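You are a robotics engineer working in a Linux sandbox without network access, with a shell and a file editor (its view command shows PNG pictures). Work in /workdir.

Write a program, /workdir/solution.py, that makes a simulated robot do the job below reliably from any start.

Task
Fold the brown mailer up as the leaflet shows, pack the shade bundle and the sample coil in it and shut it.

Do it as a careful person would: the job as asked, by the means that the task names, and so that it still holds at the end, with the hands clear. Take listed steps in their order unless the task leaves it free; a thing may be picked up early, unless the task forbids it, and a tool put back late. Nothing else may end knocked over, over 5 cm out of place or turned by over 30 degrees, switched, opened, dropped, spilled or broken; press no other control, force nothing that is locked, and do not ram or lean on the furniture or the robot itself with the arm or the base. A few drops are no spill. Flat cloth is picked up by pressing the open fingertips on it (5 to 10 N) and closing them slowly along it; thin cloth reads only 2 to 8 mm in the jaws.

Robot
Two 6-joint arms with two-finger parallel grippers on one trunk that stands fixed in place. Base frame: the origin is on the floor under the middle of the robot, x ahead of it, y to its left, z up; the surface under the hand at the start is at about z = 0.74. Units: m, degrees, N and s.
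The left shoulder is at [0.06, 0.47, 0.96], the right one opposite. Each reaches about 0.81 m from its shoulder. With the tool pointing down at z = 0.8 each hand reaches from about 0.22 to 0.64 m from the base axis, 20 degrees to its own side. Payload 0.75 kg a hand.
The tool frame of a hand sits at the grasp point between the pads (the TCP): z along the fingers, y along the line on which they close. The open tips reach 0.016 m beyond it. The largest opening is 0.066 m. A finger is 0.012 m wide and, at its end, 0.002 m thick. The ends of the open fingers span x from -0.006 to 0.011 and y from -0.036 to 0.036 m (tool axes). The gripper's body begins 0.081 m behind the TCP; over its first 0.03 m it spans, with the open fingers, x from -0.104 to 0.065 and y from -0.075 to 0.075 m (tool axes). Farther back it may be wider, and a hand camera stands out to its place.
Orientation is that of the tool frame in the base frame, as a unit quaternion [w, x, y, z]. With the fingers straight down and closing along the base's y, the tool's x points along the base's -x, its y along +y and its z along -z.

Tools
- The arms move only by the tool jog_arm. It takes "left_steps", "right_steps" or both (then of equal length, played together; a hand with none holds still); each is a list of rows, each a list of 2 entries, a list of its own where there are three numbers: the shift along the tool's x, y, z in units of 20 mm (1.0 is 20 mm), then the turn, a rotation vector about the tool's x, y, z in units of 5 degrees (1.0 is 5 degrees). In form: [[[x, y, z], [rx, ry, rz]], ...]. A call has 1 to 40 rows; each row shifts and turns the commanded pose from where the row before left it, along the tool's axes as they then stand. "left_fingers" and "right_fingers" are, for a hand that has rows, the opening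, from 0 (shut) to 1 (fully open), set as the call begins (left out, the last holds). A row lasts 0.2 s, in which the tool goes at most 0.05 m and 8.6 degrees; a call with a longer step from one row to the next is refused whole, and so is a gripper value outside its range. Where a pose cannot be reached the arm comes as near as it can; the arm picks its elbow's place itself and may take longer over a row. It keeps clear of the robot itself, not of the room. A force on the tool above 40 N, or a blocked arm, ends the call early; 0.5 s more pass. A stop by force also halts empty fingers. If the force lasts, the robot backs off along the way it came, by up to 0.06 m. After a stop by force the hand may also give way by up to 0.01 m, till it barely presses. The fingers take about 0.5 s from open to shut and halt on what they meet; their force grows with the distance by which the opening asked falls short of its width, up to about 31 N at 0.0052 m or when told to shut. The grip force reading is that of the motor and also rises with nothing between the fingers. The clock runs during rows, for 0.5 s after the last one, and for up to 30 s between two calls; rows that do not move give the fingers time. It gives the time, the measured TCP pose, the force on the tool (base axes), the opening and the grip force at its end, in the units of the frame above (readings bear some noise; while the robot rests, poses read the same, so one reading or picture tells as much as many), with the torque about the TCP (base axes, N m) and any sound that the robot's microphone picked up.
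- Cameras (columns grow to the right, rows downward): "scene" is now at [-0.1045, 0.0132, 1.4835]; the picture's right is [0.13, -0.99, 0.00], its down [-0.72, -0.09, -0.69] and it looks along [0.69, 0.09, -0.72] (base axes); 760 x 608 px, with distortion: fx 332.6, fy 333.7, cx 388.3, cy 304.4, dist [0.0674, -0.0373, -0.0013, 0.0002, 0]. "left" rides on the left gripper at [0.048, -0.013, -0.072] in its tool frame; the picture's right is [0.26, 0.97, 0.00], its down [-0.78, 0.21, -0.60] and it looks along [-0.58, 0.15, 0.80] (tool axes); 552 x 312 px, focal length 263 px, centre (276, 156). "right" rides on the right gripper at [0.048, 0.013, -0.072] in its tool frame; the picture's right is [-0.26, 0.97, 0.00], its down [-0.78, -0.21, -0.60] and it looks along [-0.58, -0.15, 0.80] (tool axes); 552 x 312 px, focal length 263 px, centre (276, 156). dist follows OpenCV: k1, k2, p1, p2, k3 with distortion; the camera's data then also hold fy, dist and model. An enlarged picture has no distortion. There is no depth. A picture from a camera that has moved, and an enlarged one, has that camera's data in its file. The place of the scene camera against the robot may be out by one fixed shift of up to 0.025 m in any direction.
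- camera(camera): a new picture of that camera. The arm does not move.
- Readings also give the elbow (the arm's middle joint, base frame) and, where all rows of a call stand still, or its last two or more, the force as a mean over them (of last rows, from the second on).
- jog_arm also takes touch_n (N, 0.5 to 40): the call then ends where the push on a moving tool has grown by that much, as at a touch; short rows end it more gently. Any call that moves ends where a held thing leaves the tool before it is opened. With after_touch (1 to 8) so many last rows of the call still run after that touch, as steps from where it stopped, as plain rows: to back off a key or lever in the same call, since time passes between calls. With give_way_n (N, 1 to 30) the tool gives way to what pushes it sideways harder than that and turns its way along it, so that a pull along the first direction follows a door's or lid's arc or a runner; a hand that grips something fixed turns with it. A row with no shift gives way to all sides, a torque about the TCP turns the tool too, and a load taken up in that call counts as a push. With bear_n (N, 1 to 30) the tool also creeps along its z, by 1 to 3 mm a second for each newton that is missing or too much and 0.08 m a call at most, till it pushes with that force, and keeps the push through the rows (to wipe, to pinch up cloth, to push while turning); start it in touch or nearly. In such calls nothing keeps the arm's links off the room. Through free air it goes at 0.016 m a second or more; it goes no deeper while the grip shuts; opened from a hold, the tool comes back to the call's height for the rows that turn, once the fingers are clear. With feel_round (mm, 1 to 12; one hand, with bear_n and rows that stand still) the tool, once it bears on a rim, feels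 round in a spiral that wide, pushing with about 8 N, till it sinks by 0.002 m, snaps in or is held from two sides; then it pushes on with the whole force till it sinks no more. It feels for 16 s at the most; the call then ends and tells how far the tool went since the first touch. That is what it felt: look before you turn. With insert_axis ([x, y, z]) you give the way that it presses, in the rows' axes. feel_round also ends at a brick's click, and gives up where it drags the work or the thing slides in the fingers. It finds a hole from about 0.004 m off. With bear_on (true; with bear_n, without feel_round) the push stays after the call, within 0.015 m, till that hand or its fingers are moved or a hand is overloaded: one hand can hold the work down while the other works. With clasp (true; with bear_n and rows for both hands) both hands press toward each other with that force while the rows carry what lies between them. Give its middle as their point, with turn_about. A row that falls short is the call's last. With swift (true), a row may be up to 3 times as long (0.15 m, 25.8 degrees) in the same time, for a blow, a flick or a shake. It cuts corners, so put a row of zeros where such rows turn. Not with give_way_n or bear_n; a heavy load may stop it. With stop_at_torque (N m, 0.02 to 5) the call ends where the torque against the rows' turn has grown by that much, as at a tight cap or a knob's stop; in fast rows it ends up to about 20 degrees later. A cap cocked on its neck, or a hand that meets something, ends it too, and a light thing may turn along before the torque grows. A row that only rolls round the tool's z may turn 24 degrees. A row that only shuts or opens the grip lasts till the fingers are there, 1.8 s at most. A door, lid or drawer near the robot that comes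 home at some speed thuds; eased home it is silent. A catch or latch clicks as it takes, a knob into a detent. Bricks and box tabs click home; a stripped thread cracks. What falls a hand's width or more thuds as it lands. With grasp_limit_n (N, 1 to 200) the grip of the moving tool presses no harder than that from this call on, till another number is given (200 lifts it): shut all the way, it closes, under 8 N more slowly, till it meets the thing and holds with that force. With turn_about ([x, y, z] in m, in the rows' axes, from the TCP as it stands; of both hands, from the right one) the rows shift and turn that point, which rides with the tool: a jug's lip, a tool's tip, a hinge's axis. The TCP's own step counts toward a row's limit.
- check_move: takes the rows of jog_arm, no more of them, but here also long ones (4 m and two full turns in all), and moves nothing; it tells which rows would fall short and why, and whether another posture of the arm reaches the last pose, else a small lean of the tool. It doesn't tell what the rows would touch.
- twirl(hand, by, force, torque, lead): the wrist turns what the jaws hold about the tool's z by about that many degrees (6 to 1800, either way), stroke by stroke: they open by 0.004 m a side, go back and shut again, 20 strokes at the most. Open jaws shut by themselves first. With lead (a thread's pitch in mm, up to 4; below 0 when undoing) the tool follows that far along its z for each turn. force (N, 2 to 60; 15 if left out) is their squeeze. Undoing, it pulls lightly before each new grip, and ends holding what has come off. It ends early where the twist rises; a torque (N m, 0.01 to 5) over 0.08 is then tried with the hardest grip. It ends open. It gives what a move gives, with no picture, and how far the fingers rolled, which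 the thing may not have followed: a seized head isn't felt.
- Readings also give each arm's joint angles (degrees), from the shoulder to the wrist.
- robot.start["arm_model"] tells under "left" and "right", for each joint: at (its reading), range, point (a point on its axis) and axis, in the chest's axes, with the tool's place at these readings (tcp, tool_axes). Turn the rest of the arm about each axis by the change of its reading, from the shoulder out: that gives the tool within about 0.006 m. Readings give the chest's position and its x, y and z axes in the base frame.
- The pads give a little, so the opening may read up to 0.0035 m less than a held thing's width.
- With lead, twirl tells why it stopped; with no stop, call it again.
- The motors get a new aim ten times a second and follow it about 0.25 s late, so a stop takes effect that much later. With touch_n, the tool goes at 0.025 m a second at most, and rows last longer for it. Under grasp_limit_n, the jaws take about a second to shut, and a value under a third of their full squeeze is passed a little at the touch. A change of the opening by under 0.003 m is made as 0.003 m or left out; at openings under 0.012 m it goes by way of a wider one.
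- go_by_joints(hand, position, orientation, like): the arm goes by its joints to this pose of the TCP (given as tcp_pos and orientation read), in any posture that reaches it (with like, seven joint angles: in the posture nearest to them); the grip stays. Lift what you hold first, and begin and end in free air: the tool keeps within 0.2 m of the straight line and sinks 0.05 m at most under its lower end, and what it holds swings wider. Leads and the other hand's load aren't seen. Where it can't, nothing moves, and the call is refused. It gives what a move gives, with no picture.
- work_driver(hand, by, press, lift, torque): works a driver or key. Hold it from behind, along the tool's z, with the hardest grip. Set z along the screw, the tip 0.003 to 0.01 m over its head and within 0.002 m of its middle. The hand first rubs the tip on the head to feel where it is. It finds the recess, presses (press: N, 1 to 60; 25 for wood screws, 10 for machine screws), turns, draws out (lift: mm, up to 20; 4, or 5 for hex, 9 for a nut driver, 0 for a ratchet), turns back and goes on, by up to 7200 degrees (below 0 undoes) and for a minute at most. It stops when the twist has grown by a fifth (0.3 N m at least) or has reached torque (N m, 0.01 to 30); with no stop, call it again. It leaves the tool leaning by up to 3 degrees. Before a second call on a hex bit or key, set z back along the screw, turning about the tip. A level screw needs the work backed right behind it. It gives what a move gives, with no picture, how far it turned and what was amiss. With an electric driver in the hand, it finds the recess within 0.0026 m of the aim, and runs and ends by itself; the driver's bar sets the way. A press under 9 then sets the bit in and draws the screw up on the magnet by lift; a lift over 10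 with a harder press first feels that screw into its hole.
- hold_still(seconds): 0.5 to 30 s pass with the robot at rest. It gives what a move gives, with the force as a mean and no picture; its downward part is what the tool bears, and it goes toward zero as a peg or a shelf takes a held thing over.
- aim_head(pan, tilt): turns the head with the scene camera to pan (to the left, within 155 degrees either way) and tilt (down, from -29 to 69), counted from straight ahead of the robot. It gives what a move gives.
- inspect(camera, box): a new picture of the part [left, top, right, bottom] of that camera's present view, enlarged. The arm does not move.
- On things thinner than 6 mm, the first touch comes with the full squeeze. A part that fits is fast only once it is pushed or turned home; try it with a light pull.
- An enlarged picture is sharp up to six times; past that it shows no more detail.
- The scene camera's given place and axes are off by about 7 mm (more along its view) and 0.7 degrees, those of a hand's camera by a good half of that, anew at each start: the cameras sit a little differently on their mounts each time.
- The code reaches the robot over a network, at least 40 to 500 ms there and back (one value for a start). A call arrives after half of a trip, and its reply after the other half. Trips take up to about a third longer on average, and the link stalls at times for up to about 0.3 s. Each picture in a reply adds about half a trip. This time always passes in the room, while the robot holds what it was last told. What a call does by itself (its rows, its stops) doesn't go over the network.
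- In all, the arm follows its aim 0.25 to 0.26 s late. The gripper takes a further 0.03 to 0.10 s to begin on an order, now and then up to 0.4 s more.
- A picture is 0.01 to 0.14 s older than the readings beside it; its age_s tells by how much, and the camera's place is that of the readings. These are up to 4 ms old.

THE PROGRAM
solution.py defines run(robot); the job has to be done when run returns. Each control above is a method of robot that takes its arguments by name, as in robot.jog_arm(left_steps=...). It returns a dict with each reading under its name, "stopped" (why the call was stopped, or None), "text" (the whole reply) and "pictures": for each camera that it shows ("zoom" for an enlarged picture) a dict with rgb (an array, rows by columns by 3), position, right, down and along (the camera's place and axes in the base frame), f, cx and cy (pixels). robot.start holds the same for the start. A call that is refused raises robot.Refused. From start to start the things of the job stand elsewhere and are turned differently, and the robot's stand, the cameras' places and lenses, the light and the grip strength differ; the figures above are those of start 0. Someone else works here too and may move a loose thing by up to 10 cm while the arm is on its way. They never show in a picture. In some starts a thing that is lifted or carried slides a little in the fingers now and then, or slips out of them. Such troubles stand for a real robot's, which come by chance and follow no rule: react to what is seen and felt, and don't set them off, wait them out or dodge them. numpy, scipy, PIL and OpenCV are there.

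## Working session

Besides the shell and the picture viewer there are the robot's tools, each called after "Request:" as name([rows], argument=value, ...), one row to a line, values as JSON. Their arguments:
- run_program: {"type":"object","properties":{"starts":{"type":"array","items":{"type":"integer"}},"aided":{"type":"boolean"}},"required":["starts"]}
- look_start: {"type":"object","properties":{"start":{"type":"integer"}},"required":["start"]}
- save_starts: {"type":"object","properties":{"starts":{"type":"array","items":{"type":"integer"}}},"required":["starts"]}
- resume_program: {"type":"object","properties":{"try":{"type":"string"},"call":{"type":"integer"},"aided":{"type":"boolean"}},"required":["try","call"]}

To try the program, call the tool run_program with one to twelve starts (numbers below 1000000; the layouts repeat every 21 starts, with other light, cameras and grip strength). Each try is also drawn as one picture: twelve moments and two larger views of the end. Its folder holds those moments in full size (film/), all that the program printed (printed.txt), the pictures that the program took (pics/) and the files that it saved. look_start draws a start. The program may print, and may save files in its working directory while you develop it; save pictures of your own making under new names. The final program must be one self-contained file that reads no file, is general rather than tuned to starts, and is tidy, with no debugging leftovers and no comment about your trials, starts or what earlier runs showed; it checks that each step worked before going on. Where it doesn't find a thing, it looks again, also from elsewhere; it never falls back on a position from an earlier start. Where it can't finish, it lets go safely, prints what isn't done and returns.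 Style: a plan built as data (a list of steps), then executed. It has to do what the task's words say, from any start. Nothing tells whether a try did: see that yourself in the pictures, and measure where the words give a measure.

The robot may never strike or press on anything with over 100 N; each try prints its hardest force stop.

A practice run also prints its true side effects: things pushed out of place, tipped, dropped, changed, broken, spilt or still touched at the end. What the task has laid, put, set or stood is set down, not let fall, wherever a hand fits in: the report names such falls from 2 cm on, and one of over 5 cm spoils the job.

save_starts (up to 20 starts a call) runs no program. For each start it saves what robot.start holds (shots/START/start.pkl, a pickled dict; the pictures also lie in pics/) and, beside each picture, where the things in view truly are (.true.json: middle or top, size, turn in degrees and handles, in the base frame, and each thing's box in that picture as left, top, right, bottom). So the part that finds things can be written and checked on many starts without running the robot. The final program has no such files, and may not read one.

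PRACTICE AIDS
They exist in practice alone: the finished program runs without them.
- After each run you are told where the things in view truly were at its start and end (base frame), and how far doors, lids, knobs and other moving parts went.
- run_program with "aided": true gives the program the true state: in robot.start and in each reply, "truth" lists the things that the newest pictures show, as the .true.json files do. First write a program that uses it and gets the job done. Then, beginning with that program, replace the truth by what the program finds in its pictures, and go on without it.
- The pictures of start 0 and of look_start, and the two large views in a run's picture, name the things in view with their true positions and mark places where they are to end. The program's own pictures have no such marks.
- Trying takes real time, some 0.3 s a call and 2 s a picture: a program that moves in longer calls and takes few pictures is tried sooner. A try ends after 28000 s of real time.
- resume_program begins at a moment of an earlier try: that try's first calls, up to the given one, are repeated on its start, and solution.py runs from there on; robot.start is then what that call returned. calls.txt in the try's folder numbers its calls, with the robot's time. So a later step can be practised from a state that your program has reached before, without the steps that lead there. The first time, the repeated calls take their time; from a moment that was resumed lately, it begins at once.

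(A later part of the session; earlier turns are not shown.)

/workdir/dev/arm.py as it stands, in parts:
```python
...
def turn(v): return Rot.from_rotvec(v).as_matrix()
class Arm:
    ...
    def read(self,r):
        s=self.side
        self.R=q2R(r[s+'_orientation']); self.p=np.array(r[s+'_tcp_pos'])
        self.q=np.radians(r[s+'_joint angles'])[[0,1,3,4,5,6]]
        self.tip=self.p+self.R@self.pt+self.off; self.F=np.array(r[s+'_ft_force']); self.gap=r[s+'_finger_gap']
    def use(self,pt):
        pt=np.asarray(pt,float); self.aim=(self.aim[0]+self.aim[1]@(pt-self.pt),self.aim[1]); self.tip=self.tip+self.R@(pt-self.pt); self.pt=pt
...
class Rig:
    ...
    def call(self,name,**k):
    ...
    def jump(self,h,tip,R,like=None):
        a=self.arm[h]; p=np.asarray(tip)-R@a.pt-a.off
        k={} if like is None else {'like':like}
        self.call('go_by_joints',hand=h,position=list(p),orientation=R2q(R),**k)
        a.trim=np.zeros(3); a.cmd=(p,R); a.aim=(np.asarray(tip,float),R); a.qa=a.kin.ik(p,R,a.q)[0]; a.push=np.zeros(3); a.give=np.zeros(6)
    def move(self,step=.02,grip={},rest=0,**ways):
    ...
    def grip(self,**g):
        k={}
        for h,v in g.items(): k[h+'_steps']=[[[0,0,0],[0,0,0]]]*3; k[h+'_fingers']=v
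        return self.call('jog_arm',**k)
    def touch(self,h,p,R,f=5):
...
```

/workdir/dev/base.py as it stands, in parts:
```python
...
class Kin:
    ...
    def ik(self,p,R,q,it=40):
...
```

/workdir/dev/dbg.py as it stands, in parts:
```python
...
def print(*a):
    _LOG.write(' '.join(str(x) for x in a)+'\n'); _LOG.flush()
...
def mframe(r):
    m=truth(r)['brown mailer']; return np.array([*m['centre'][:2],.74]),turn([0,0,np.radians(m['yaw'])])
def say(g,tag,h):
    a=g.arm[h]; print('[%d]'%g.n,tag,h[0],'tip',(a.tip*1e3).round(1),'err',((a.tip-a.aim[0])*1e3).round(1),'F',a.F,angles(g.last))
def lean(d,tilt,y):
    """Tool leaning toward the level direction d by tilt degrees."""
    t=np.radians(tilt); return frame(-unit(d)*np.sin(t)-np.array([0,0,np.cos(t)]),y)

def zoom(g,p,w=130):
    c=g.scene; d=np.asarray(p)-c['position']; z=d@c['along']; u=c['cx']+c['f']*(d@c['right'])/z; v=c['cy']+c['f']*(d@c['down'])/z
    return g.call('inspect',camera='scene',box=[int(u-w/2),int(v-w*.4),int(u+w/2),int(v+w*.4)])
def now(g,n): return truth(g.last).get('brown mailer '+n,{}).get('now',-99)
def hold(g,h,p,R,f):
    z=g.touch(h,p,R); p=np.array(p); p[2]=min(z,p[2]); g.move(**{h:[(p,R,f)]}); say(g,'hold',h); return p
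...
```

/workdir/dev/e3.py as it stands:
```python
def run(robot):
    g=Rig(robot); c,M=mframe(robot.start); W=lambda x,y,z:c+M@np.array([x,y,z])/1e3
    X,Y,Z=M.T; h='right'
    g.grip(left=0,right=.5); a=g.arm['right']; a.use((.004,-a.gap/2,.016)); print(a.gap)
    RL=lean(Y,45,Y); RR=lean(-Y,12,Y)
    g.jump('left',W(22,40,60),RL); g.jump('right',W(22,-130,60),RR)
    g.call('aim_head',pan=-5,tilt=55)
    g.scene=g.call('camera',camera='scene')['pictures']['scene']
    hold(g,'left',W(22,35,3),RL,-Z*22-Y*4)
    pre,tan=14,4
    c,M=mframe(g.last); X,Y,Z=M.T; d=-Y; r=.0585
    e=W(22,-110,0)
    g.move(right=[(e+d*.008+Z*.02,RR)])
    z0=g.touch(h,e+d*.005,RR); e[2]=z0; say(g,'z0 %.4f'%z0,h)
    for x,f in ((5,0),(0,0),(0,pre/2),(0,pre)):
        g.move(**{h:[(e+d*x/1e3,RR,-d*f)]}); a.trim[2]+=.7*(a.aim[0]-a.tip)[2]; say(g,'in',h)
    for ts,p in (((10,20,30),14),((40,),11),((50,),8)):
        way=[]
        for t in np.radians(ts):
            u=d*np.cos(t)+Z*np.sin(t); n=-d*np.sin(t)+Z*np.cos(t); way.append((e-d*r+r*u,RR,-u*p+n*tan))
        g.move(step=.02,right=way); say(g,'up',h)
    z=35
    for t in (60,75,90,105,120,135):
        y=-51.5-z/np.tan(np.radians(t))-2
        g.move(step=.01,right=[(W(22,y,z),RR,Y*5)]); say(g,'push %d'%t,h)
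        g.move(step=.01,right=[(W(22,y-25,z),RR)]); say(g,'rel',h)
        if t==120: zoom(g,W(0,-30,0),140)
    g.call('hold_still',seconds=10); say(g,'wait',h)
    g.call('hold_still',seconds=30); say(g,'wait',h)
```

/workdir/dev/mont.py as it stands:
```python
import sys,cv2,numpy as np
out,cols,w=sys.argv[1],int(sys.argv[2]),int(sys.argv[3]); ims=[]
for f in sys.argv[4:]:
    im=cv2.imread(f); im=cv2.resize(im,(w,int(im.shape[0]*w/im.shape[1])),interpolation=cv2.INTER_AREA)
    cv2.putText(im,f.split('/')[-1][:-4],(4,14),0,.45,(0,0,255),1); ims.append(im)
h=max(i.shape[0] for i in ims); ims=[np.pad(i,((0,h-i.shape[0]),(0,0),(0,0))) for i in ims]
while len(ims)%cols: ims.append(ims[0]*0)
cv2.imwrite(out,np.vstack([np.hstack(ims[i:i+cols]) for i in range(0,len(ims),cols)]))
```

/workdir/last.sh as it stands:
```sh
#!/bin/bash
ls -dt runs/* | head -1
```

Request:
run_program(starts=[9], aided=true)

```text
start 9: the program ran to its end; ended at 15 s after 11 calls; force stops 0; side effects: none; picture: runs/018_start9/film.png
truly, at the start (base frame, m): brown mailer middle [0.375, -0.029, 0.741], turned -38.0 degrees; shade bundle middle [0.354, -0.317, 0.748], turned -120.0 degrees; brown mailer inside top [0.378, -0.026, 0.743], turned -38.0 degrees; sample coil middle [0.368, 0.335, 0.749], turned -146.0 degrees; brown mailer right front ear middle [0.415, -0.161, 0.741], turned to -0.0 degrees (shut 90.0, open 0.0); brown mailer front wall middle [0.326, -0.092, 0.741], turned to 0.0 degrees (shut 90.0, open 0.0); brown mailer left back ear middle [0.335, 0.103, 0.741], turned to 0.0 degrees (shut 90.0, open 0.0); brown mailer right outer wall middle [0.472, -0.104, 0.741], turned to -0.0 degrees (shut 90.0, open 0.0); brown mailer left lid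 wing middle [0.392, 0.162, 0.741], turned to 0.0 degrees (shut 90.0, open 0.0); brown mailer right wall top middle [0.498, -0.124, 0.741], turned to -0.0 degrees (shut 90.0, open 0.0); brown mailer left wall top middle [0.252, 0.067, 0.741], turned to -0.0 degrees (shut 90.0, open 0.0); brown mailer left outer wall middle [0.278, 0.047, 0.741], turned to -0.0 degrees (shut 90.0, open 0.0); brown mailer left inner wall middle [0.227, 0.087, 0.741], turned to -0.0 degrees (shut 90.0, open 0.0); brown mailer right inner wall middle [0.523, -0.144, 0.741], turned to -0.0 degrees (shut 90.0, open 0.0); brown mailer back wall middle [0.425, 0.035, 0.741], turned to -0.0 degrees (shut 90.0, open 0.0); brown mailer lid middle [0.474, 0.098, 0.741], turned to -0.0 degrees (shut 90.0, open 0.0)
truly, at the end (base frame, m): brown mailer middle [0.375, -0.029, 0.741], turned -38.0 degrees; shade bundle middle [0.354, -0.317, 0.748], turned -120.0 degrees; brown mailer inside top [0.378, -0.026, 0.743], turned -38.0 degrees; sample coil middle [0.368, 0.335, 0.749], turned -146.0 degrees; brown mailer right front ear middle [0.415, -0.161, 0.741], turned to -0.0 degrees (shut 90.0, open 0.0); brown mailer left inner wall middle [0.227, 0.087, 0.741], turned to -0.0 degrees (shut 90.0, open 0.0); brown mailer left lid wing middle [0.392, 0.162, 0.741], turned to 0.0 degrees (shut 90.0, open 0.0); brown mailer left back ear middle [0.335, 0.103, 0.741], turned to 0.0 degrees (shut 90.0, open 0.0); brown mailer left wall top middle [0.252, 0.067, 0.741], turned to -0.0 degrees (shut 90.0, open 0.0); brown mailer front wall middle [0.326, -0.092, 0.741], turned to 0.0 degrees (shut 90.0, open 0.0); brown mailer left outer wall middle [0.278, 0.047, 0.741], turned to -0.0 degrees (shut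 90.0, open 0.0); brown mailer right outer wall middle [0.472, -0.104, 0.741], turned to -0.0 degrees (shut 90.0, open 0.0); brown mailer right wall top middle [0.498, -0.124, 0.741], turned to -0.0 degrees (shut 90.0, open 0.0); brown mailer right inner wall middle [0.523, -0.144, 0.741], turned to -0.0 degrees (shut 90.0, open 0.0); brown mailer left front ear middle [0.238, -0.023, 0.741], turned to -0.0 degrees (shut 90.0, open 0.0); brown mailer lid middle [0.474, 0.098, 0.741], turned to -0.0 degrees (shut 90.0, open 0.0)
truly, parts that move: brown mailer right front ear turns from 90 (shut) to 0 (open) degrees: -0 at the start, -0 to -0 on the way, -0 at the end; brown mailer front wall turns from 90 (shut) to 0 (open) degrees: 0 at the start, 0 to 0 on the way, 0 at the end; brown mailer left back ear turns from 90 (shut) to 0 (open) degrees: 0 at the start, 0 to 0 on the way, 0 at the end; brown mailer right outer wall turns from 90 (shut) to 0 (open) degrees: -0 at the start, -0 to -0 on the way, -0 at the end; brown mailer left lid wing turns from 90 (shut) to 0 (open) degrees: 0 at the start, 0 to 0 on the way, 0 at the end; brown mailer right wall top turns from 90 (shut) to 0 (open) degrees: -0 at the start, -0 to -0 on the way, -0 at the end; brown mailer left wall top turns from 90 (shut) to 0 (open) degrees: -0 at the start, -0 to -0 on the way, -0 at the end; brown mailer left outer wall turns from 90 (shut) to 0 (open) degrees: -0 at the start, -0 to -0 on the way, -0 at the end
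```

```bash
cd /workdir; d=$(./last.sh); cat $d/log.txt; ls $d/pics $d/film; python3 dev/mont.py pics/m.png 2 552 $(ls $d/pics/*left.png | tail -4) $(ls $d/film/* | tail -2)
```

```text
runs/018_start9/film:
00_0s.png
01_0s.png
02_6s.png
03_6s.png
04_6s.png
05_13s.png
06_13s.png
07_15s.png
08_15s.png
09_15s.png
10_15s.png
11_15s.png

runs/018_start9/pics:
000_left.json
000_left.png
000_right.json
000_right.png
000_scene.json
000_scene.png
003_left.json
003_left.png
006_left.json
006_left.png
008_left.json
008_left.png
011_left.json
011_left.png
013_scene.json
013_scene.png
```

View /workdir/pics/m.png

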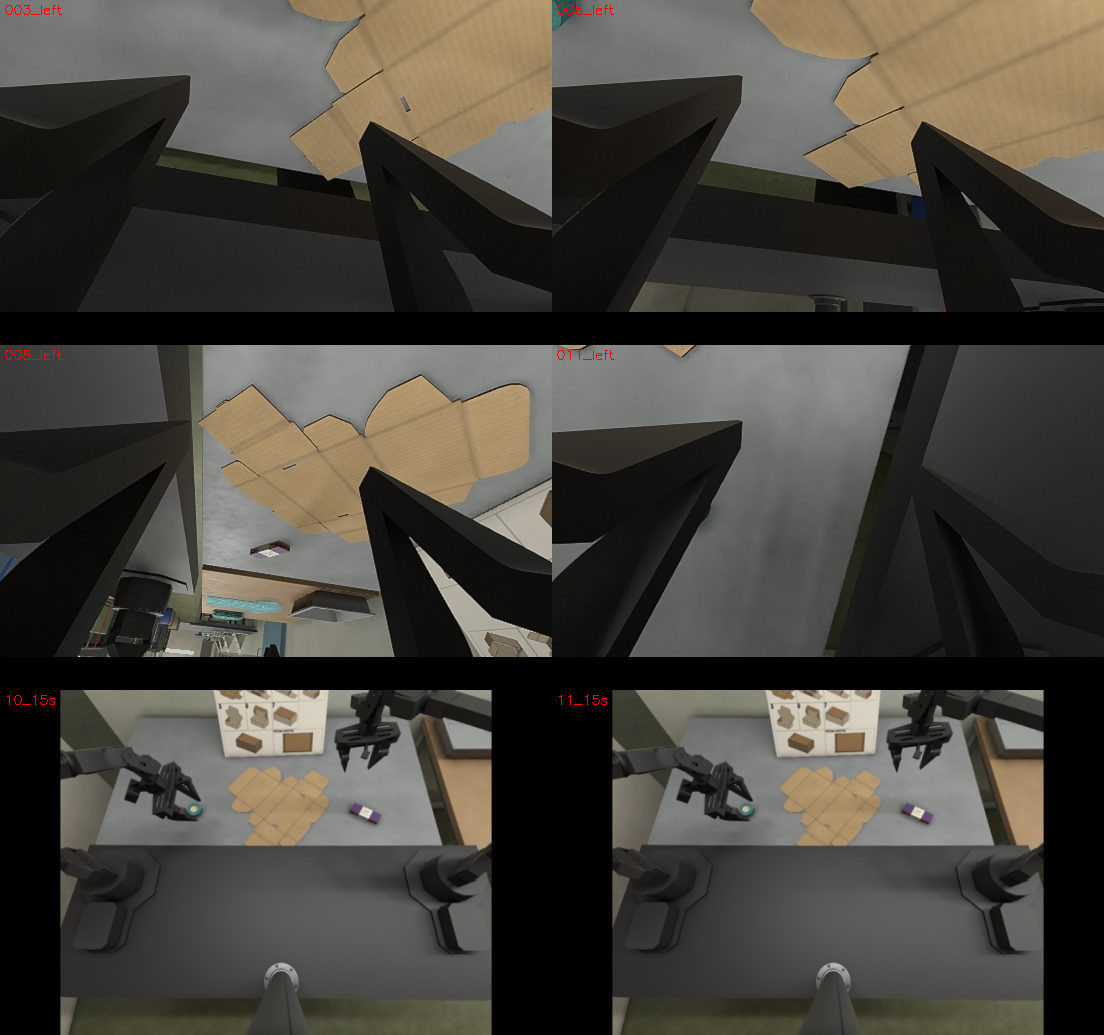

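```bash
cd /workdir; cat runs/018_start9/pics/003_left.json; python3 - <<'E'
import json,numpy as np
def ray(f,u,v):
    c=json.load(open('runs/018_start9/pics/%s.json'%f)); c=c.get('camera',c) if isinstance(c.get('camera'),dict) else c
    d=np.array(c['along'])+np.array(c['right'])*(u-c['cx'])/c['f']+np.array(c['down'])*(v-c['cy'])/c['f']
    return np.array(c['position']),d
def X(rs):
    A=[];b=[]
    for p,d in rs:
        n=np.array([-d[2],d[0]]); n/=np.linalg.norm(n); A.append(n); b.append(n@p[[0,2]])
    return np.linalg.lstsq(np.array(A),np.array(b),rcond=None)[0]
for f,u,v in (('003_left',160,148),('003_left',270,168),('006_left',158,160),('006_left',260,178),('008_left',203,50),('011_left',345,100)):
    p,d=ray(f,u,v); print(f,p+d*(.74-p[2])/d[2])
print('bottom',X([ray('003_left',160,167),ray('006_left',148,185),ray('011_left',350,110)]))
print('top',X([ray('003_left',140,207),ray('006_left',118,237),ray('011_left',385,70)]))
E
```

```text
{"position": [0.4016, 0.212, 1.0147], "right": [0.2574, -0.9662, -0.0091], "down": [-0.7703, -0.2109, 0.6018], "along": [-0.5835, -0.1479, -0.7986], "f": 262.6, "cx": 276.0, "cy": 156.0, "age_s": 0.109}003_left [0.17393095 0.30841903 0.74      ]
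003_left [0.17903626 0.16372964 0.74      ]
006_left [0.16724312 0.2632136  0.74      ]
006_left [0.17675606 0.12883105 0.74      ]
008_left [0.17691599 0.12897825 0.74      ]
011_left [0.15704934 0.23723019 0.74      ]
bottom [0.16513317 0.7728206 ]
top [0.17690769 0.84242325]
```

```bash
cd /workdir
sed -i 's/W(22,/W(-35,/g; s/RL=lean(Y,45,Y)/RL=lean(Y,42,Y)/' dev/e3.py; cat dev/base.py dev/arm.py dev/dbg.py dev/e3.py > solution.py
```

```text
(no output)
```

Request:
run_program(starts=[9], aided=true)

```text
start 9: the program ran to its end; ended at 82 s after 33 calls; force stops 0; side effects: mailer is still touched; picture: runs/019_start9/film.png
truly, at the start (base frame, m): brown mailer middle [0.375, -0.029, 0.741], turned -38.0 degrees; shade bundle middle [0.354, -0.317, 0.748], turned -120.0 degrees; brown mailer inside top [0.378, -0.026, 0.743], turned -38.0 degrees; sample coil middle [0.368, 0.335, 0.749], turned -146.0 degrees; brown mailer right front ear middle [0.415, -0.161, 0.741], turned to -0.0 degrees (shut 90.0, open 0.0); brown mailer front wall middle [0.326, -0.092, 0.741], turned to 0.0 degrees (shut 90.0, open 0.0); brown mailer left back ear middle [0.335, 0.103, 0.741], turned to 0.0 degrees (shut 90.0, open 0.0); brown mailer right outer wall middle [0.472, -0.104, 0.741], turned to -0.0 degrees (shut 90.0, open 0.0); brown mailer left lid wing middle [0.392, 0.162, 0.741], turned to 0.0 degrees (shut 90.0, open 0.0); brown mailer right wall top middle [0.498, -0.124, 0.741], turned to -0.0 degrees (shut 90.0, open 0.0); brown mailer left wall top middle [0.252, 0.067, 0.741], turned to -0.0 degrees (shut 90.0, open 0.0); brown mailer left outer wall middle [0.278, 0.047, 0.741], turned to -0.0 degrees (shut 90.0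, open 0.0); brown mailer left inner wall middle [0.227, 0.087, 0.741], turned to -0.0 degrees (shut 90.0, open 0.0); brown mailer right inner wall middle [0.523, -0.144, 0.741], turned to -0.0 degrees (shut 90.0, open 0.0); brown mailer back wall middle [0.425, 0.035, 0.741], turned to -0.0 degrees (shut 90.0, open 0.0); brown mailer lid middle [0.474, 0.098, 0.741], turned to -0.0 degrees (shut 90.0, open 0.0)
truly, at the end (base frame, m): brown mailer middle [0.377, -0.027, 0.741], turned -37.0 degrees; shade bundle middle [0.354, -0.317, 0.748], turned -120.0 degrees; brown mailer inside top [0.38, -0.024, 0.743], turned -37.0 degrees; sample coil middle [0.368, 0.335, 0.749], turned -146.0 degrees; brown mailer back wall middle [0.427, 0.037, 0.742], turned to 0.2 degrees (shut 90.0, open 0.0); brown mailer front wall middle [0.328, -0.091, 0.742], turned to 0.2 degrees (shut 90.0, open 0.0); brown mailer left back ear middle [0.336, 0.104, 0.742], turned to 0.1 degrees (shut 90.0, open 0.0); brown mailer left front ear middle [0.24, -0.022, 0.742], turned to 0.1 degrees (shut 90.0, open 0.0); brown mailer left outer wall middle [0.28, 0.047, 0.742], turned to 0.9 degrees (shut 90.0, open 0.0); brown mailer lid middle [0.475, 0.1, 0.742], turned to -0.2 degrees (shut 90.0, open 0.0); brown mailer left wall top middle [0.254, 0.067, 0.743], turned to 0.0 degrees (shut 90.0, open 0.0); brown mailer left lid wing middle [0.393, 0.163, 0.742], turned to -0.0 degrees (shut 90.0, open 0.0); brown mailer right back ear middle [0.515, -0.033, 0.742], turned to 0.1 degrees (shut 90.0, open 0.0); brown mailer right front ear middle [0.418, -0.159, 0.742], turned to 0.0 degrees (shut 90.0, open 0.0); brown mailer right outer wall middle [0.475, -0.102, 0.742], turned to 0.1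 degrees (shut 90.0, open 0.0); brown mailer left inner wall middle [0.228, 0.087, 0.743], turned to -0.0 degrees (shut 90.0, open 0.0)
truly, parts that move: brown mailer right front ear turns from 90 (shut) to 0 (open) degrees: -0 at the start, -0 to -0 on the way, 0 at the end; brown mailer front wall turns from 90 (shut) to 0 (open) degrees: 0 at the start, 0 to 0.2 on the way, 0.2 at the end; brown mailer left back ear turns from 90 (shut) to 0 (open) degrees: 0 at the start, 0 to 0.1 on the way, 0.1 at the end; brown mailer right outer wall turns from 90 (shut) to 0 (open) degrees: -0 at the start, -0 to 0.1 on the way, 0.1 at the end; brown mailer left lid wing turns from 90 (shut) to 0 (open) degrees: 0 at the start, 0 to 0 on the way, -0 at the end; brown mailer right wall top turns from 90 (shut) to 0 (open) degrees: -0 at the start, -0 to -0 on the way, -0 at the end; brown mailer left wall top turns from 90 (shut) to 0 (open) degrees: -0 at the start, -0 to -0 on the way, 0 at the end; brown mailer left outer wall turns from 90 (shut) to 0 (open) degrees: -0 at the start, -0 to 1 on the way, 0.9 at the end
```

```bash
cd /workdir; d=$(./last.sh); echo $d; cat $d/log.txt
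```

```text
runs/019_start9
0.033
[8] hold l tip [369.8  19.8 742.3] err [ 0.8 -0.3 -0.2] F [ 3.1  3.6 21.8] M[0.375, -0.029, 0.741] -38.0 t0 
[11] z0 0.7426 r tip [276.7 -96.6 742.6] err [0.1 1.5 2.6] F [-1.3 -2.5 17.9] M[0.375, -0.029, 0.741] -38.0 t0 
[12] in r tip [277.  -93.3 744.8] err [0.4 4.7 2.2] F [-2.1 -2.7 -0.8] M[0.375, -0.029, 0.741] -38.0 t0 
[13] in r tip [279.1 -91.3 745.2] err [-0.6  2.9  2.6] F [-6.7 -9.4 13. ] M[0.375, -0.029, 0.741] -38.0 t0 
[14] in r tip [279.7 -90.7 745.2] err [-0.   3.5  2.6] F [ -8.5 -11.5  15.5] M[0.375, -0.029, 0.741] -38.0 t0 
[15] in r tip [294.8 -77.7 751.3] err [15.1 16.4  8.7] F [-1.4 -3.5  1.4] M[0.375, -0.028, 0.741] -38.0 t0 
[16] up r tip [294.8 -76.2 763.3] err [10.3 11.7 -8.5] F [-0.1 -2.1 -3.8] M[0.375, -0.029, 0.741] -38.0 t0 
[17] up r tip [295.7 -75.5 768.9] err [  7.5   7.8 -11.3] F [-1.4 -1.3 -3. ] M[0.375, -0.029, 0.741] -38.0 t0 
[18] up r tip [297.3 -71.8 776. ] err [  4.7   5.9 -11.4] F [-3.5 -3.6 -0.2] M[0.375, -0.029, 0.741] -38.0 t0 
[19] push 60 r tip [304.9 -61.1 764.6] err [  2.9   4.5 -10.4] F [-3.1 -4.4  1.7] M[0.375, -0.029, 0.741] -38.0 t0 
[20] rel r tip [286.3 -85.  758.4] err [ -0.4   0.3 -16.6] F [ 2.1  4.9 -2.6] M[0.375, -0.029, 0.741] -38.0 t0 
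[21] push 75 r tip [312.  -51.7 765.4] err [ 3.3  5.3 -9.6] F [-3.8 -4.1  1. ] M[0.375, -0.029, 0.741] -38.0 t0 
[22] rel r tip [292.5 -75.9 760. ] err [ -0.9   0.8 -15. ] F [ 2.9  5.2 -2.4] M[0.375, -0.029, 0.741] -38.0 t0 
[23] push 90 r tip [317.8 -42.9 765.4] err [ 3.3  6.8 -9.6] F [-3.3 -4.7  1. ] M[0.375, -0.029, 0.741] -38.0 t0 
[24] rel r tip [298.2 -68.8 759.5] err [ -0.9   0.5 -15.5] F [ 3.5  5.  -3.2] M[0.375, -0.029, 0.741] -38.0 t0 
[25] push 105 r tip [323.4 -39.  766.3] err [ 3.1  3.2 -8.7] F [-4.4 -4.4  1.1] M[0.375, -0.029, 0.741] -38.0 t0 
[26] rel r tip [304.1 -63.5 758.7] err [ -0.7  -1.5 -16.3] F [ 3.6  5.9 -3.1] M[0.375, -0.029, 0.741] -38.0 t0 
[27] push 120 r tip [332.4 -28.4 766. ] err [ 5.5  5.2 -9. ] F [-3.6 -5.2  1.3] M[0.375, -0.029, 0.741] -38.0 t0 
[28] rel r tip [312.5 -52.4 758.6] err [  0.9   1.  -16.4] F [ 4.4  5.1 -2.9] M[0.375, -0.029, 0.741] -38.0 t0 
[30] push 135 r tip [338.2 -21.3 766.6] err [ 2.1  0.7 -8.4] F [-13.5 -19.4   8.2] M[0.378, -0.026, 0.741] -38.0 t0 Lo=1
[31] rel r tip [320.3 -43.5 757.5] err [ -0.3  -1.7 -17.5] F [ 3.4  5.4 -1.9] M[0.378, -0.026, 0.741] -38.0 t0 Lo=1
[32] wait r tip [319.4 -43.2 758.6] err [ -1.2  -1.4 -16.4] F [ 2.   3.2 -2.2] M[0.378, -0.026, 0.741] -38.0 t0 Lo=1
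[33] wait r tip [318.5 -42.9 760.9] err [ -2.2  -1.2 -14.1] F [ 1.9  2.4 -1.3] M[0.377, -0.027, 0.741] -37.0 t0 Lo=1
```

```bash
cd /workdir; cat > dev/e3.py <<'E'
def run(robot):
    g=Rig(robot); c,M=mframe(robot.start); W=lambda x,y,z:c+M@np.array([x,y,z])/1e3
    X,Y,Z=M.T; h='right'; x0=-30
    g.grip(left=0,right=1); a=g.arm['right']; a.use((.004,-a.gap/2,.016)); print(a.gap)
    RL=lean(Y,42,Y); RR=lean(-Y,8,Y)
    g.jump('left',W(x0,40,60),RL); g.jump('right',W(x0,-130,60),RR)
    g.call('aim_head',pan=-5,tilt=55)
    g.scene=g.call('camera',camera='scene')['pictures']['scene']
    hold(g,'left',W(x0,35,3),RL,-Z*22-Y*4)
    pre,tan=14,4
    c,M=mframe(g.last); X,Y,Z=M.T; d=-Y; r=.0585
    e=W(x0,-110,0)
    g.move(right=[(e+d*.012+Z*.02,RR)])
    z0=g.touch(h,e+d*.009,RR); e[2]=z0; say(g,'z0 %.4f'%z0,h)
    g.call('camera',camera='right')
    for x,f in ((5,0),(0,0),(0,pre/2),(0,pre)):
        g.move(**{h:[(e+d*x/1e3,RR,-d*f)]}); a.trim[2]+=.7*(a.aim[0]-a.tip)[2]; say(g,'in',h)
    g.call('camera',camera='right');g.call('camera',camera='scene')
    for ts,p in (((10,20,30),14),((40,),11),((50,),8)):
        way=[]
        for t in np.radians(ts):
            u=d*np.cos(t)+Z*np.sin(t); n=-d*np.sin(t)+Z*np.cos(t); way.append((e-d*r+r*u,RR,-u*p+n*tan))
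        g.move(step=.02,right=way); say(g,'up',h)
    if now(g,'front wall')<20: return
    z=35; a.trim[:]=0
    for t in (60,75,90,105,120,135):
        y=-51.5-z/np.tan(np.radians(t))-2
        g.move(step=.01,right=[(W(x0,y,z),RR,Y*5)]); say(g,'push %d'%t,h)
        g.move(step=.01,right=[(W(x0,y-25,z),RR)]); say(g,'rel',h)
        if t==75: g.grip(right=.5); a.use((.004,-a.gap/2,.016))
        if t==120: zoom(g,W(0,-30,0),140)
    g.call('hold_still',seconds=10); say(g,'wait',h)
    g.call('hold_still',seconds=30); say(g,'wait',h)
E
cat dev/base.py dev/arm.py dev/dbg.py dev/e3.py > solution.py
```

```text
(no output)
```

Request:
run_program(starts=[9], aided=true)

```text
start 9: the program ran to its end; ended at 84 s after 37 calls; force stops 0; side effects: mailer is still touched; picture: runs/020_start9/film.png
truly, at the start (base frame, m): brown mailer middle [0.375, -0.029, 0.741], turned -38.0 degrees; shade bundle middle [0.354, -0.317, 0.748], turned -120.0 degrees; brown mailer inside top [0.378, -0.026, 0.743], turned -38.0 degrees; sample coil middle [0.368, 0.335, 0.749], turned -146.0 degrees; brown mailer right front ear middle [0.415, -0.161, 0.741], turned to -0.0 degrees (shut 90.0, open 0.0); brown mailer front wall middle [0.326, -0.092, 0.741], turned to 0.0 degrees (shut 90.0, open 0.0); brown mailer left back ear middle [0.335, 0.103, 0.741], turned to 0.0 degrees (shut 90.0, open 0.0); brown mailer right outer wall middle [0.472, -0.104, 0.741], turned to -0.0 degrees (shut 90.0, open 0.0); brown mailer left lid wing middle [0.392, 0.162, 0.741], turned to 0.0 degrees (shut 90.0, open 0.0); brown mailer right wall top middle [0.498, -0.124, 0.741], turned to -0.0 degrees (shut 90.0, open 0.0); brown mailer left wall top middle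 [0.252, 0.067, 0.741], turned to -0.0 degrees (shut 90.0, open 0.0); brown mailer left outer wall middle [0.278, 0.047, 0.741], turned to -0.0 degrees (shut 90.0, open 0.0); brown mailer left inner wall middle [0.227, 0.087, 0.741], turned to -0.0 degrees (shut 90.0, open 0.0); brown mailer right inner wall middle [0.523, -0.144, 0.741], turned to -0.0 degrees (shut 90.0, open 0.0); brown mailer back wall middle [0.425, 0.035, 0.741], turned to -0.0 degrees (shut 90.0, open 0.0); brown mailer lid middle [0.474, 0.098, 0.741], turned to -0.0 degrees (shut 90.0, open 0.0)
truly, at the end (base frame, m): brown mailer middle [0.379, -0.027, 0.741], turned -37.0 degrees; shade bundle middle [0.354, -0.317, 0.748], turned -120.0 degrees; brown mailer inside top [0.382, -0.024, 0.743], turned -37.0 degrees; sample coil middle [0.368, 0.335, 0.749], turned -146.0 degrees; brown mailer back wall middle [0.428, 0.038, 0.742], turned to 0.2 degrees (shut 90.0, open 0.0); brown mailer front wall middle [0.331, -0.091, 0.747], turned to 10.6 degrees (shut 90.0, open 0.0); brown mailer left back ear middle [0.338, 0.105, 0.742], turned to 0.1 degrees (shut 90.0, open 0.0); brown mailer left front ear middle [0.242, -0.022, 0.747], turned to 0.0 degrees (shut 90.0, open 0.0); brown mailer left outer wall middle [0.281, 0.048, 0.742], turned to 0.9 degrees (shut 90.0, open 0.0); brown mailer lid middle [0.476, 0.101, 0.742], turned to -0.2 degrees (shut 90.0, open 0.0); brown mailer right back ear middle [0.517, -0.031, 0.742], turned to 0.2 degrees (shut 90.0, open 0.0); brown mailer left wall top middle [0.255, 0.067, 0.742], turned to 0.0 degrees (shut 90.0, open 0.0); brown mailer left lid wing middle [0.394, 0.164, 0.742], turned to -0.0 degrees (shut 90.0, open 0.0); brown mailer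 right outer wall middle [0.477, -0.101, 0.742], turned to 0.1 degrees (shut 90.0, open 0.0); brown mailer right front ear middle [0.421, -0.158, 0.747], turned to 0.1 degrees (shut 90.0, open 0.0); brown mailer left inner wall middle [0.23, 0.087, 0.743], turned to -0.0 degrees (shut 90.0, open 0.0)
truly, parts that move: brown mailer right front ear turns from 90 (shut) to 0 (open) degrees: -0 at the start, -0 to 0.1 on the way, 0.1 at the end; brown mailer front wall turns from 90 (shut) to 0 (open) degrees: 0 at the start, 0 to 32.2 on the way, 10.6 at the end; brown mailer left back ear turns from 90 (shut) to 0 (open) degrees: 0 at the start, 0 to 0.1 on the way, 0.1 at the end; brown mailer right outer wall turns from 90 (shut) to 0 (open) degrees: -0 at the start, -0 to 0.2 on the way, 0.1 at the end; brown mailer left lid wing turns from 90 (shut) to 0 (open) degrees: 0 at the start, 0 to 0 on the way, -0 at the end; brown mailer right wall top turns from 90 (shut) to 0 (open) degrees: -0 at the start, -0 to -0 on the way, -0 at the end; brown mailer left wall top turns from 90 (shut) to 0 (open) degrees: -0 at the start, -0 to -0 on the way, 0 at the end; brown mailer left outer wall turns from 90 (shut) to 0 (open) degrees: -0 at the start, -0 to 0.9 on the way, 0.9 at the end
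```

```bash
cd /workdir; d=$(./last.sh); echo $d; cat $d/log.txt
```

```text
runs/020_start9
0.066
[8] hold l tip [373.   17.  742.3] err [ 0.1 -0.1 -0. ] F [ 1.5  4.8 21. ] M[0.375, -0.029, 0.741] -38.0 t0 
[11] z0 0.7418 r tip [ 278.4 -101.1  741.8] err [0.3 3.2 1.8] F [-1.6 -1.4 11.3] M[0.375, -0.029, 0.741] -38.0 t0 
[13] in r tip [280.6 -96.1 743.9] err [0.  5.1 2.1] F [-2.8 -4.   1.4] M[0.375, -0.029, 0.741] -38.0 t0 
[14] in r tip [280.9 -95.3 741.8] err [-2.8  1.9  0. ] F [-7.8 -9.1  7.3] M[0.375, -0.029, 0.741] -38.0 t0 
[15] in r tip [281.3 -94.9 741.9] err [-2.3  2.3  0.1] F [-5.9 -7.1  4. ] M[0.375, -0.029, 0.741] -38.0 t0 
[16] in r tip [283.6 -93.4 742.1] err [-0.1  3.9  0.3] F [-10.2 -13.6   5.7] M[0.377, -0.028, 0.741] -38.0 t0 
[19] up r tip [285.2 -92.1 756.6] err [ -3.3  -1.1 -14.5] F [ -9.4 -10.9  -5.1] M[0.378, -0.027, 0.742] -37.0 t0 F=14
[20] up r tip [286.9 -89.8 764.7] err [ -5.2  -3.4 -14.7] F [ -9.2 -11.5  -3.2] M[0.378, -0.027, 0.741] -37.0 t0 F=23
[21] up r tip [289.5 -86.1 773. ] err [ -7.   -5.3 -13.7] F [-12.  -16.7   4. ] M[0.378, -0.027, 0.741] -37.0 t0 F=32
[22] push 60 r tip [309.5 -66.6 774.8] err [ 3.5  2.  -0.2] F [-3.7 -5.3  0.8] M[0.38, -0.025, 0.741] -38.0 t0 F=11 Lo=1
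[23] rel r tip [289.3 -90.2 768.8] err [-1.3 -1.9 -6.2] F [ 2.7  3.8 -3.6] M[0.38, -0.025, 0.741] -38.0 t0 F=11 Lo=1
[24] push 75 r tip [316.  -55.9 775.9] err [3.4 4.1 0.9] F [-3.9 -6.2  1.1] M[0.38, -0.025, 0.741] -38.0 t0 F=11 Lo=1
[25] rel r tip [296.1 -80.7 770.5] err [-1.2 -0.9 -4.5] F [ 3.4  5.2 -2.2] M[0.38, -0.026, 0.741] -37.0 t0 F=11 Lo=1
[27] push 90 r tip [321.9 -49.4 777.4] err [3.5 3.2 2.4] F [-3.5 -4.9  1. ] M[0.379, -0.026, 0.741] -37.0 t0 F=11 Lo=1
[28] rel r tip [301.5 -74.6 772.1] err [-1.5 -2.2 -2.9] F [ 3.5  5.1 -2. ] M[0.379, -0.026, 0.741] -37.0 t0 F=11 Lo=1
[29] push 105 r tip [328.5 -43.1 776.9] err [4.3 2.2 1.9] F [-3.3 -5.1  0.8] M[0.379, -0.026, 0.741] -37.0 t0 F=11 Lo=1
[30] rel r tip [309.7 -65.5 770.1] err [ 0.9 -0.5 -4.9] F [ 3.9  4.7 -2.7] M[0.379, -0.026, 0.741] -37.0 t0 F=11 Lo=1
[31] push 120 r tip [335.6 -32.2 776.6] err [4.7 4.6 1.6] F [-4. -5.  1.] M[0.379, -0.026, 0.741] -37.0 t0 F=11 Lo=1
[32] rel r tip [314.6 -57.1 769.6] err [-0.9 -0.6 -5.4] F [ 3.8  6.2 -3.5] M[0.379, -0.026, 0.741] -37.0 t0 F=11 Lo=1
[34] push 135 r tip [340.  -26.3 776.6] err [ 0.  -1.2  1.6] F [-14.6 -21.7   7. ] M[0.38, -0.025, 0.741] -37.0 t0 F=11 Lo=1
[35] rel r tip [322.8 -46.5 767.3] err [-1.8 -1.7 -7.7] F [ 4.4  5.8 -2.5] M[0.38, -0.025, 0.741] -37.0 t0 F=11 Lo=1
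[36] wait r tip [321.9 -46.7 768.1] err [-2.7 -1.9 -6.9] F [ 2.5  3.7 -2.9] M[0.38, -0.026, 0.741] -37.0 t0 F=11 Lo=1
[37] wait r tip [321.4 -46.3 770.8] err [-3.2 -1.5 -4.2] F [ 1.   1.9 -1.2] M[0.379, -0.027, 0.741] -37.0 t0 F=11 Lo=1
```

```bash
cd /workdir; python3 - <<'E'
s=open('dev/e3.py').read()
i=s.index("    if now(g,'front wall')<20")
s=s[:i]+'''    if now(g,'front wall')<20: return
    g.move(right=[(a.tip+d*.02,RR)]); say(g,'rel',h); a.trim[:]=0
    g.grip(right=.4); a.use((.004,-a.gap/2,.016)); R2=lean(-Y,35,Y)
    c,M=mframe(g.last)
    g.move(right=[(W(x0,-125,20),R2)]); z0=g.touch(h,W(x0,-118,0),R2); say(g,'z0',h)
    g.move(step=.004,right=[(W(x0,-118,3),R2),(W(x0,-104,3),R2)]); say(g,'under',h)
    hinge=W(x0,-51.5,1.5)
    g.move(step=.006,right=[(W(x0,-97,12),R2),(W(x0,-86,22),R2,Z*4+Y*3),(W(x0,-76,30),R2,Z*3+Y*5)]); say(g,'up',h)
    R2=lean(-Y,15,Y); z=35
    for t in (60,75,90,105,120,135):
        y=-51.5-z/np.tan(np.radians(t))-2
        g.move(step=.01,right=[(W(x0,y,z),R2,Y*8)]); say(g,'push %d'%t,h)
        g.move(step=.01,right=[(W(x0,y-30,z-8),R2)]); say(g,'rel',h)
        if t==120: zoom(g,W(0,-30,0),140)
    g.call('hold_still',seconds=10); say(g,'wait',h)
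    g.call('hold_still',seconds=30); say(g,'wait',h)
'''
open('dev/e3.py','w').write(s)
E
cat dev/base.py dev/arm.py dev/dbg.py dev/e3.py > solution.py
```

```text
(no output)
```

Request:
run_program(starts=[9], aided=true)

```text
start 9: the program ran to its end; ended at 24 s after 21 calls; force stops 0; side effects: mailer is still touched; picture: runs/021_start9/film.png
truly, at the start (base frame, m): brown mailer middle [0.375, -0.029, 0.741], turned -38.0 degrees; shade bundle middle [0.354, -0.317, 0.748], turned -120.0 degrees; brown mailer inside top [0.378, -0.026, 0.743], turned -38.0 degrees; sample coil middle [0.368, 0.335, 0.749], turned -146.0 degrees; brown mailer right front ear middle [0.415, -0.161, 0.741], turned to -0.0 degrees (shut 90.0, open 0.0); brown mailer front wall middle [0.326, -0.092, 0.741], turned to 0.0 degrees (shut 90.0, open 0.0); brown mailer left back ear middle [0.335, 0.103, 0.741], turned to 0.0 degrees (shut 90.0, open 0.0); brown mailer right outer wall middle [0.472, -0.104, 0.741], turned to -0.0 degrees (shut 90.0, open 0.0); brown mailer left lid wing middle [0.392, 0.162, 0.741], turned to 0.0 degrees (shut 90.0, open 0.0); brown mailer right wall top middle [0.498, -0.124, 0.741], turned to -0.0 degrees (shut 90.0, open 0.0); brown mailer left wall top middle [0.252, 0.067, 0.741], turned to -0.0 degrees (shut 90.0, open 0.0); brown mailer left outer wall middle [0.278, 0.047, 0.741], turned to -0.0 degrees (shut 90.0, open 0.0); brown mailer left inner wall middle [0.227, 0.087, 0.741], turned to -0.0 degrees (shut 90.0, open 0.0); brown mailer right inner wall middle [0.523, -0.144, 0.741], turned to -0.0 degrees (shut 90.0, open 0.0); brown mailer back wall middle [0.425, 0.035, 0.741], turned to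 -0.0 degrees (shut 90.0, open 0.0); brown mailer lid middle [0.474, 0.098, 0.741], turned to -0.0 degrees (shut 90.0, open 0.0)
truly, at the end (base frame, m): brown mailer middle [0.376, -0.029, 0.741], turned -38.0 degrees; shade bundle middle [0.354, -0.317, 0.748], turned -120.0 degrees; brown mailer inside top [0.378, -0.026, 0.743], turned -38.0 degrees; sample coil middle [0.368, 0.335, 0.749], turned -146.0 degrees; brown mailer back wall middle [0.426, 0.035, 0.741], turned to 0.0 degrees (shut 90.0, open 0.0); brown mailer front wall middle [0.326, -0.092, 0.742], turned to -0.0 degrees (shut 90.0, open 0.0); brown mailer left back ear middle [0.336, 0.103, 0.742], turned to 0.0 degrees (shut 90.0, open 0.0); brown mailer left front ear middle [0.238, -0.022, 0.742], turned to 0.1 degrees (shut 90.0, open 0.0); brown mailer left outer wall middle [0.279, 0.047, 0.742], turned to 0.0 degrees (shut 90.0, open 0.0); brown mailer lid middle [0.474, 0.098, 0.742], turned to -0.0 degrees (shut 90.0, open 0.0); brown mailer right back ear middle [0.513, -0.035, 0.742], turned to 0.0 degrees (shut 90.0, open 0.0); brown mailer left lid wing middle [0.393, 0.162, 0.742], turned to 0.0 degrees (shut 90.0, open 0.0); brown mailer left wall top middle [0.253, 0.067, 0.742], turned to -0.0 degrees (shut 90.0, open 0.0); brown mailer right front ear middle [0.415, -0.161, 0.742], turned to 0.0 degrees (shut 90.0, open 0.0); brown mailer right outer wall middle [0.473, -0.104, 0.742], turned to 0.0 degrees (shut 90.0, open 0.0); brown mailer right lid wing middle [0.556, 0.034, 0.742], turned to -0.0 degrees (shut 90.0, open 0.0)
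truly, parts that move: brown mailer right front ear turns from 90 (shut) to 0 (open) degrees: -0 at the start, -0 to -0 on the way, 0 at the end; brown mailer front wall turns from 90 (shut) to 0 (open) degrees: 0 at the start, 0 to 0 on the way, -0 at the end; brown mailer left back ear turns from 90 (shut) to 0 (open) degrees: 0 at the start, 0 to 0 on the way, 0 at the end; brown mailer right outer wall turns from 90 (shut) to 0 (open) degrees: -0 at the start, -0 to -0 on the way, 0 at the end; brown mailer left lid wing turns from 90 (shut) to 0 (open) degrees: 0 at the start, 0 to 0 on the way, 0 at the end; brown mailer right wall top turns from 90 (shut) to 0 (open) degrees: -0 at the start, -0 to -0 on the way, -0 at the end; brown mailer left wall top turns from 90 (shut) to 0 (open) degrees: -0 at the start, -0 to -0 on the way, -0 at the end; brown mailer left outer wall turns from 90 (shut) to 0 (open) degrees: -0 at the start, -0 to -0 on the way, 0 at the end
```

```bash
cd /workdir; d=$(./last.sh); echo $d; tail -n +8 $d/log.txt
```

```text
runs/021_start9
[19] up r tip [299.8 -80.2 762.5] err [11.4 10.8 -8.7] F [-1.1 -0.6 -2.7] M[0.376, -0.029, 0.741] -38.0 t0 
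[20] up r tip [300.1 -78.4 769.9] err [ 8.1  8.  -9.7] F [-0.6 -1.  -2.9] M[0.376, -0.029, 0.741] -38.0 t0 
[21] up r tip [302.2 -74.4 777.3] err [ 5.7  6.3 -9.4] F [-3.6 -4.5  1.1] M[0.376, -0.029, 0.741] -38.0 t0 
```

```bash
cd /workdir; d=$(./last.sh); head -7 $d/log.txt; ls $d/pics;  python3 dev/mont.py pics/m.png 2 552 $(ls $d/pics/*right.png | tail -2) $(ls runs/020_start9/pics/*right.png | tail -2)
```

```text
0.066
[8] hold l tip [372.7  17.5 742.3] err [-0.2  0.4 -0.1] F [ 1.6  6.2 22.8] M[0.375, -0.029, 0.741] -38.0 t0 
[11] z0 0.7419 r tip [ 278.3 -103.2  741.9] err [0.2 1.1 1.9] F [ 0.  -1.9 12.1] M[0.375, -0.029, 0.741] -38.0 t0 
[13] in r tip [281.1 -97.1 745. ] err [0.6 4.1 3. ] F [-2.8 -4.2  1.5] M[0.375, -0.029, 0.741] -38.0 t0 
[14] in r tip [282.6 -95.  744.3] err [-1.   2.2  2.4] F [-6.4 -9.8 12. ] M[0.375, -0.029, 0.741] -38.0 t0 
[15] in r tip [282.9 -94.8 744.2] err [-0.7  2.4  2.3] F [-8.8 -8.4 15.9] M[0.375, -0.029, 0.741] -38.0 t0 
[16] in r tip [298.  -82.3 748.3] err [14.3 14.9  6.4] F [-1.1 -2.8  0.7] M[0.376, -0.029, 0.741] -38.0 t0 
000_left.json
000_left.png
000_right.json
000_right.png
000_scene.json
000_scene.png
006_scene.json
006_scene.png
014_right.json
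014_right.png
020_right.json
020_right.png
021_scene.json
021_scene.png
```

View /workdir/pics/m.png

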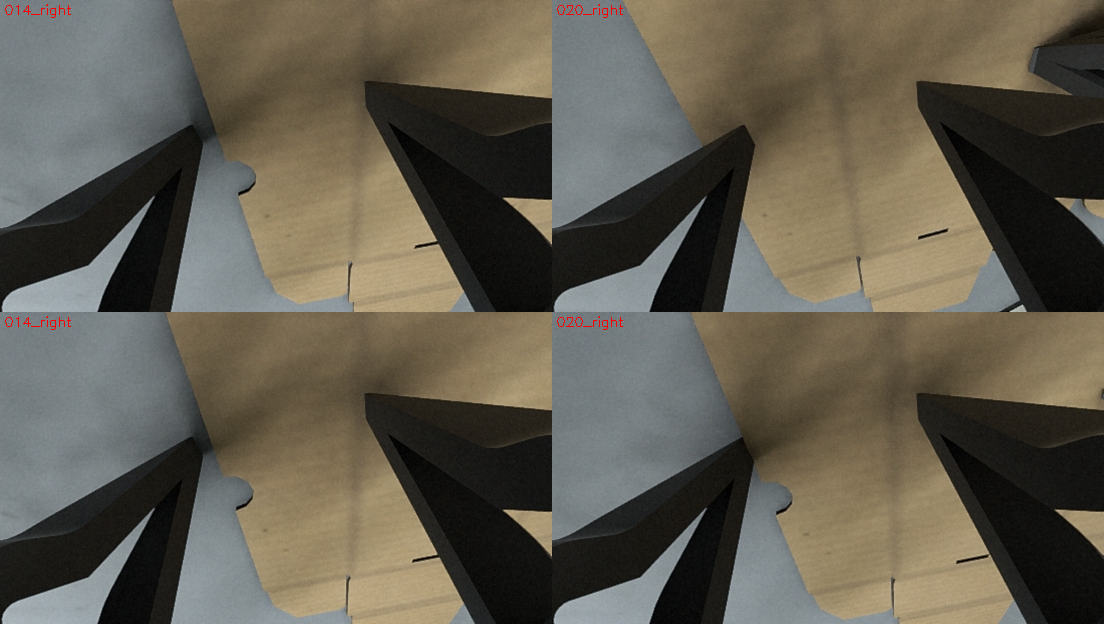

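```bash
cd /workdir; cat > dev/e5.py <<'E'
import pickle
def run(robot):
    g=Rig(robot); rng=np.random.default_rng(int(abs(robot.start['left_tcp_pos'][0])*1e4)); D=[]
    g.grip(left=0,right=0)
    for a in g.arm.values(): a.bias=np.zeros(6); a.fric=np.zeros(6)
    for k in range(14):
        for h,s in (('left',1),('right',-1)):
            a=g.arm[h]
            while 1:
                p=np.array([rng.uniform(.28,.52),s*rng.uniform(.17,.27),rng.uniform(.80,.9)]); az=rng.uniform(0,7); ro=rng.uniform(0,7)
                R=lean([np.cos(az),np.sin(az),0],rng.uniform(0,40),[np.cos(ro),np.sin(ro),0])
                q,e=a.kin.ik(p-R@a.pt,R,np.r_[a.kin.q0[:3],0,1.4,a.kin.q0[5]],80)
                if e<2e-4 and q[4]>.6 and abs(q[3])<1.2 and abs(q[5])<2.6 and q[1]<1.08 and q[4]<2 and abs((p-R[:,2]*.13)[1])>.15: break
            qq=np.degrees(q); g.jump(h,p,R,like=[qq[0],qq[1],0,*qq[2:]])
        p0={h:a.aim for h,a in g.arm.items()}
        for j in range(8):
            w={}; q0={h:a.qa for h,a in g.arm.items()}
            for h,a in g.arm.items():
                for _ in range(99):
                    s=rng.choice([.003,.015]); p=(a.aim[0] if s<.01 else p0[h][0])+rng.uniform(-s,s,3); R=a.aim[1]@turn(rng.normal(0,s*2,3))
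                    q,e=a.kin.ik(p-R@a.pt,R,a.qa)
                    if e<2e-4 and q[1]<1.18: break
                w[h]=[(p,R)]
            g.move(step=rng.choice([.005,.02]),**w)
            D.append({h:(k,j,q0[h],a.qa,a.q,a.F) for h,a in g.arm.items()})
            if j==7:
                g.call('hold_still',seconds=3); D.append({h:(k,8,q0[h],a.qa,a.q,a.F) for h,a in g.arm.items()})
        pickle.dump(D,open('D.pkl','wb'))
E
cat dev/base.py dev/arm.py dev/dbg.py dev/e5.py > solution.py
```

```text
(no output)
```

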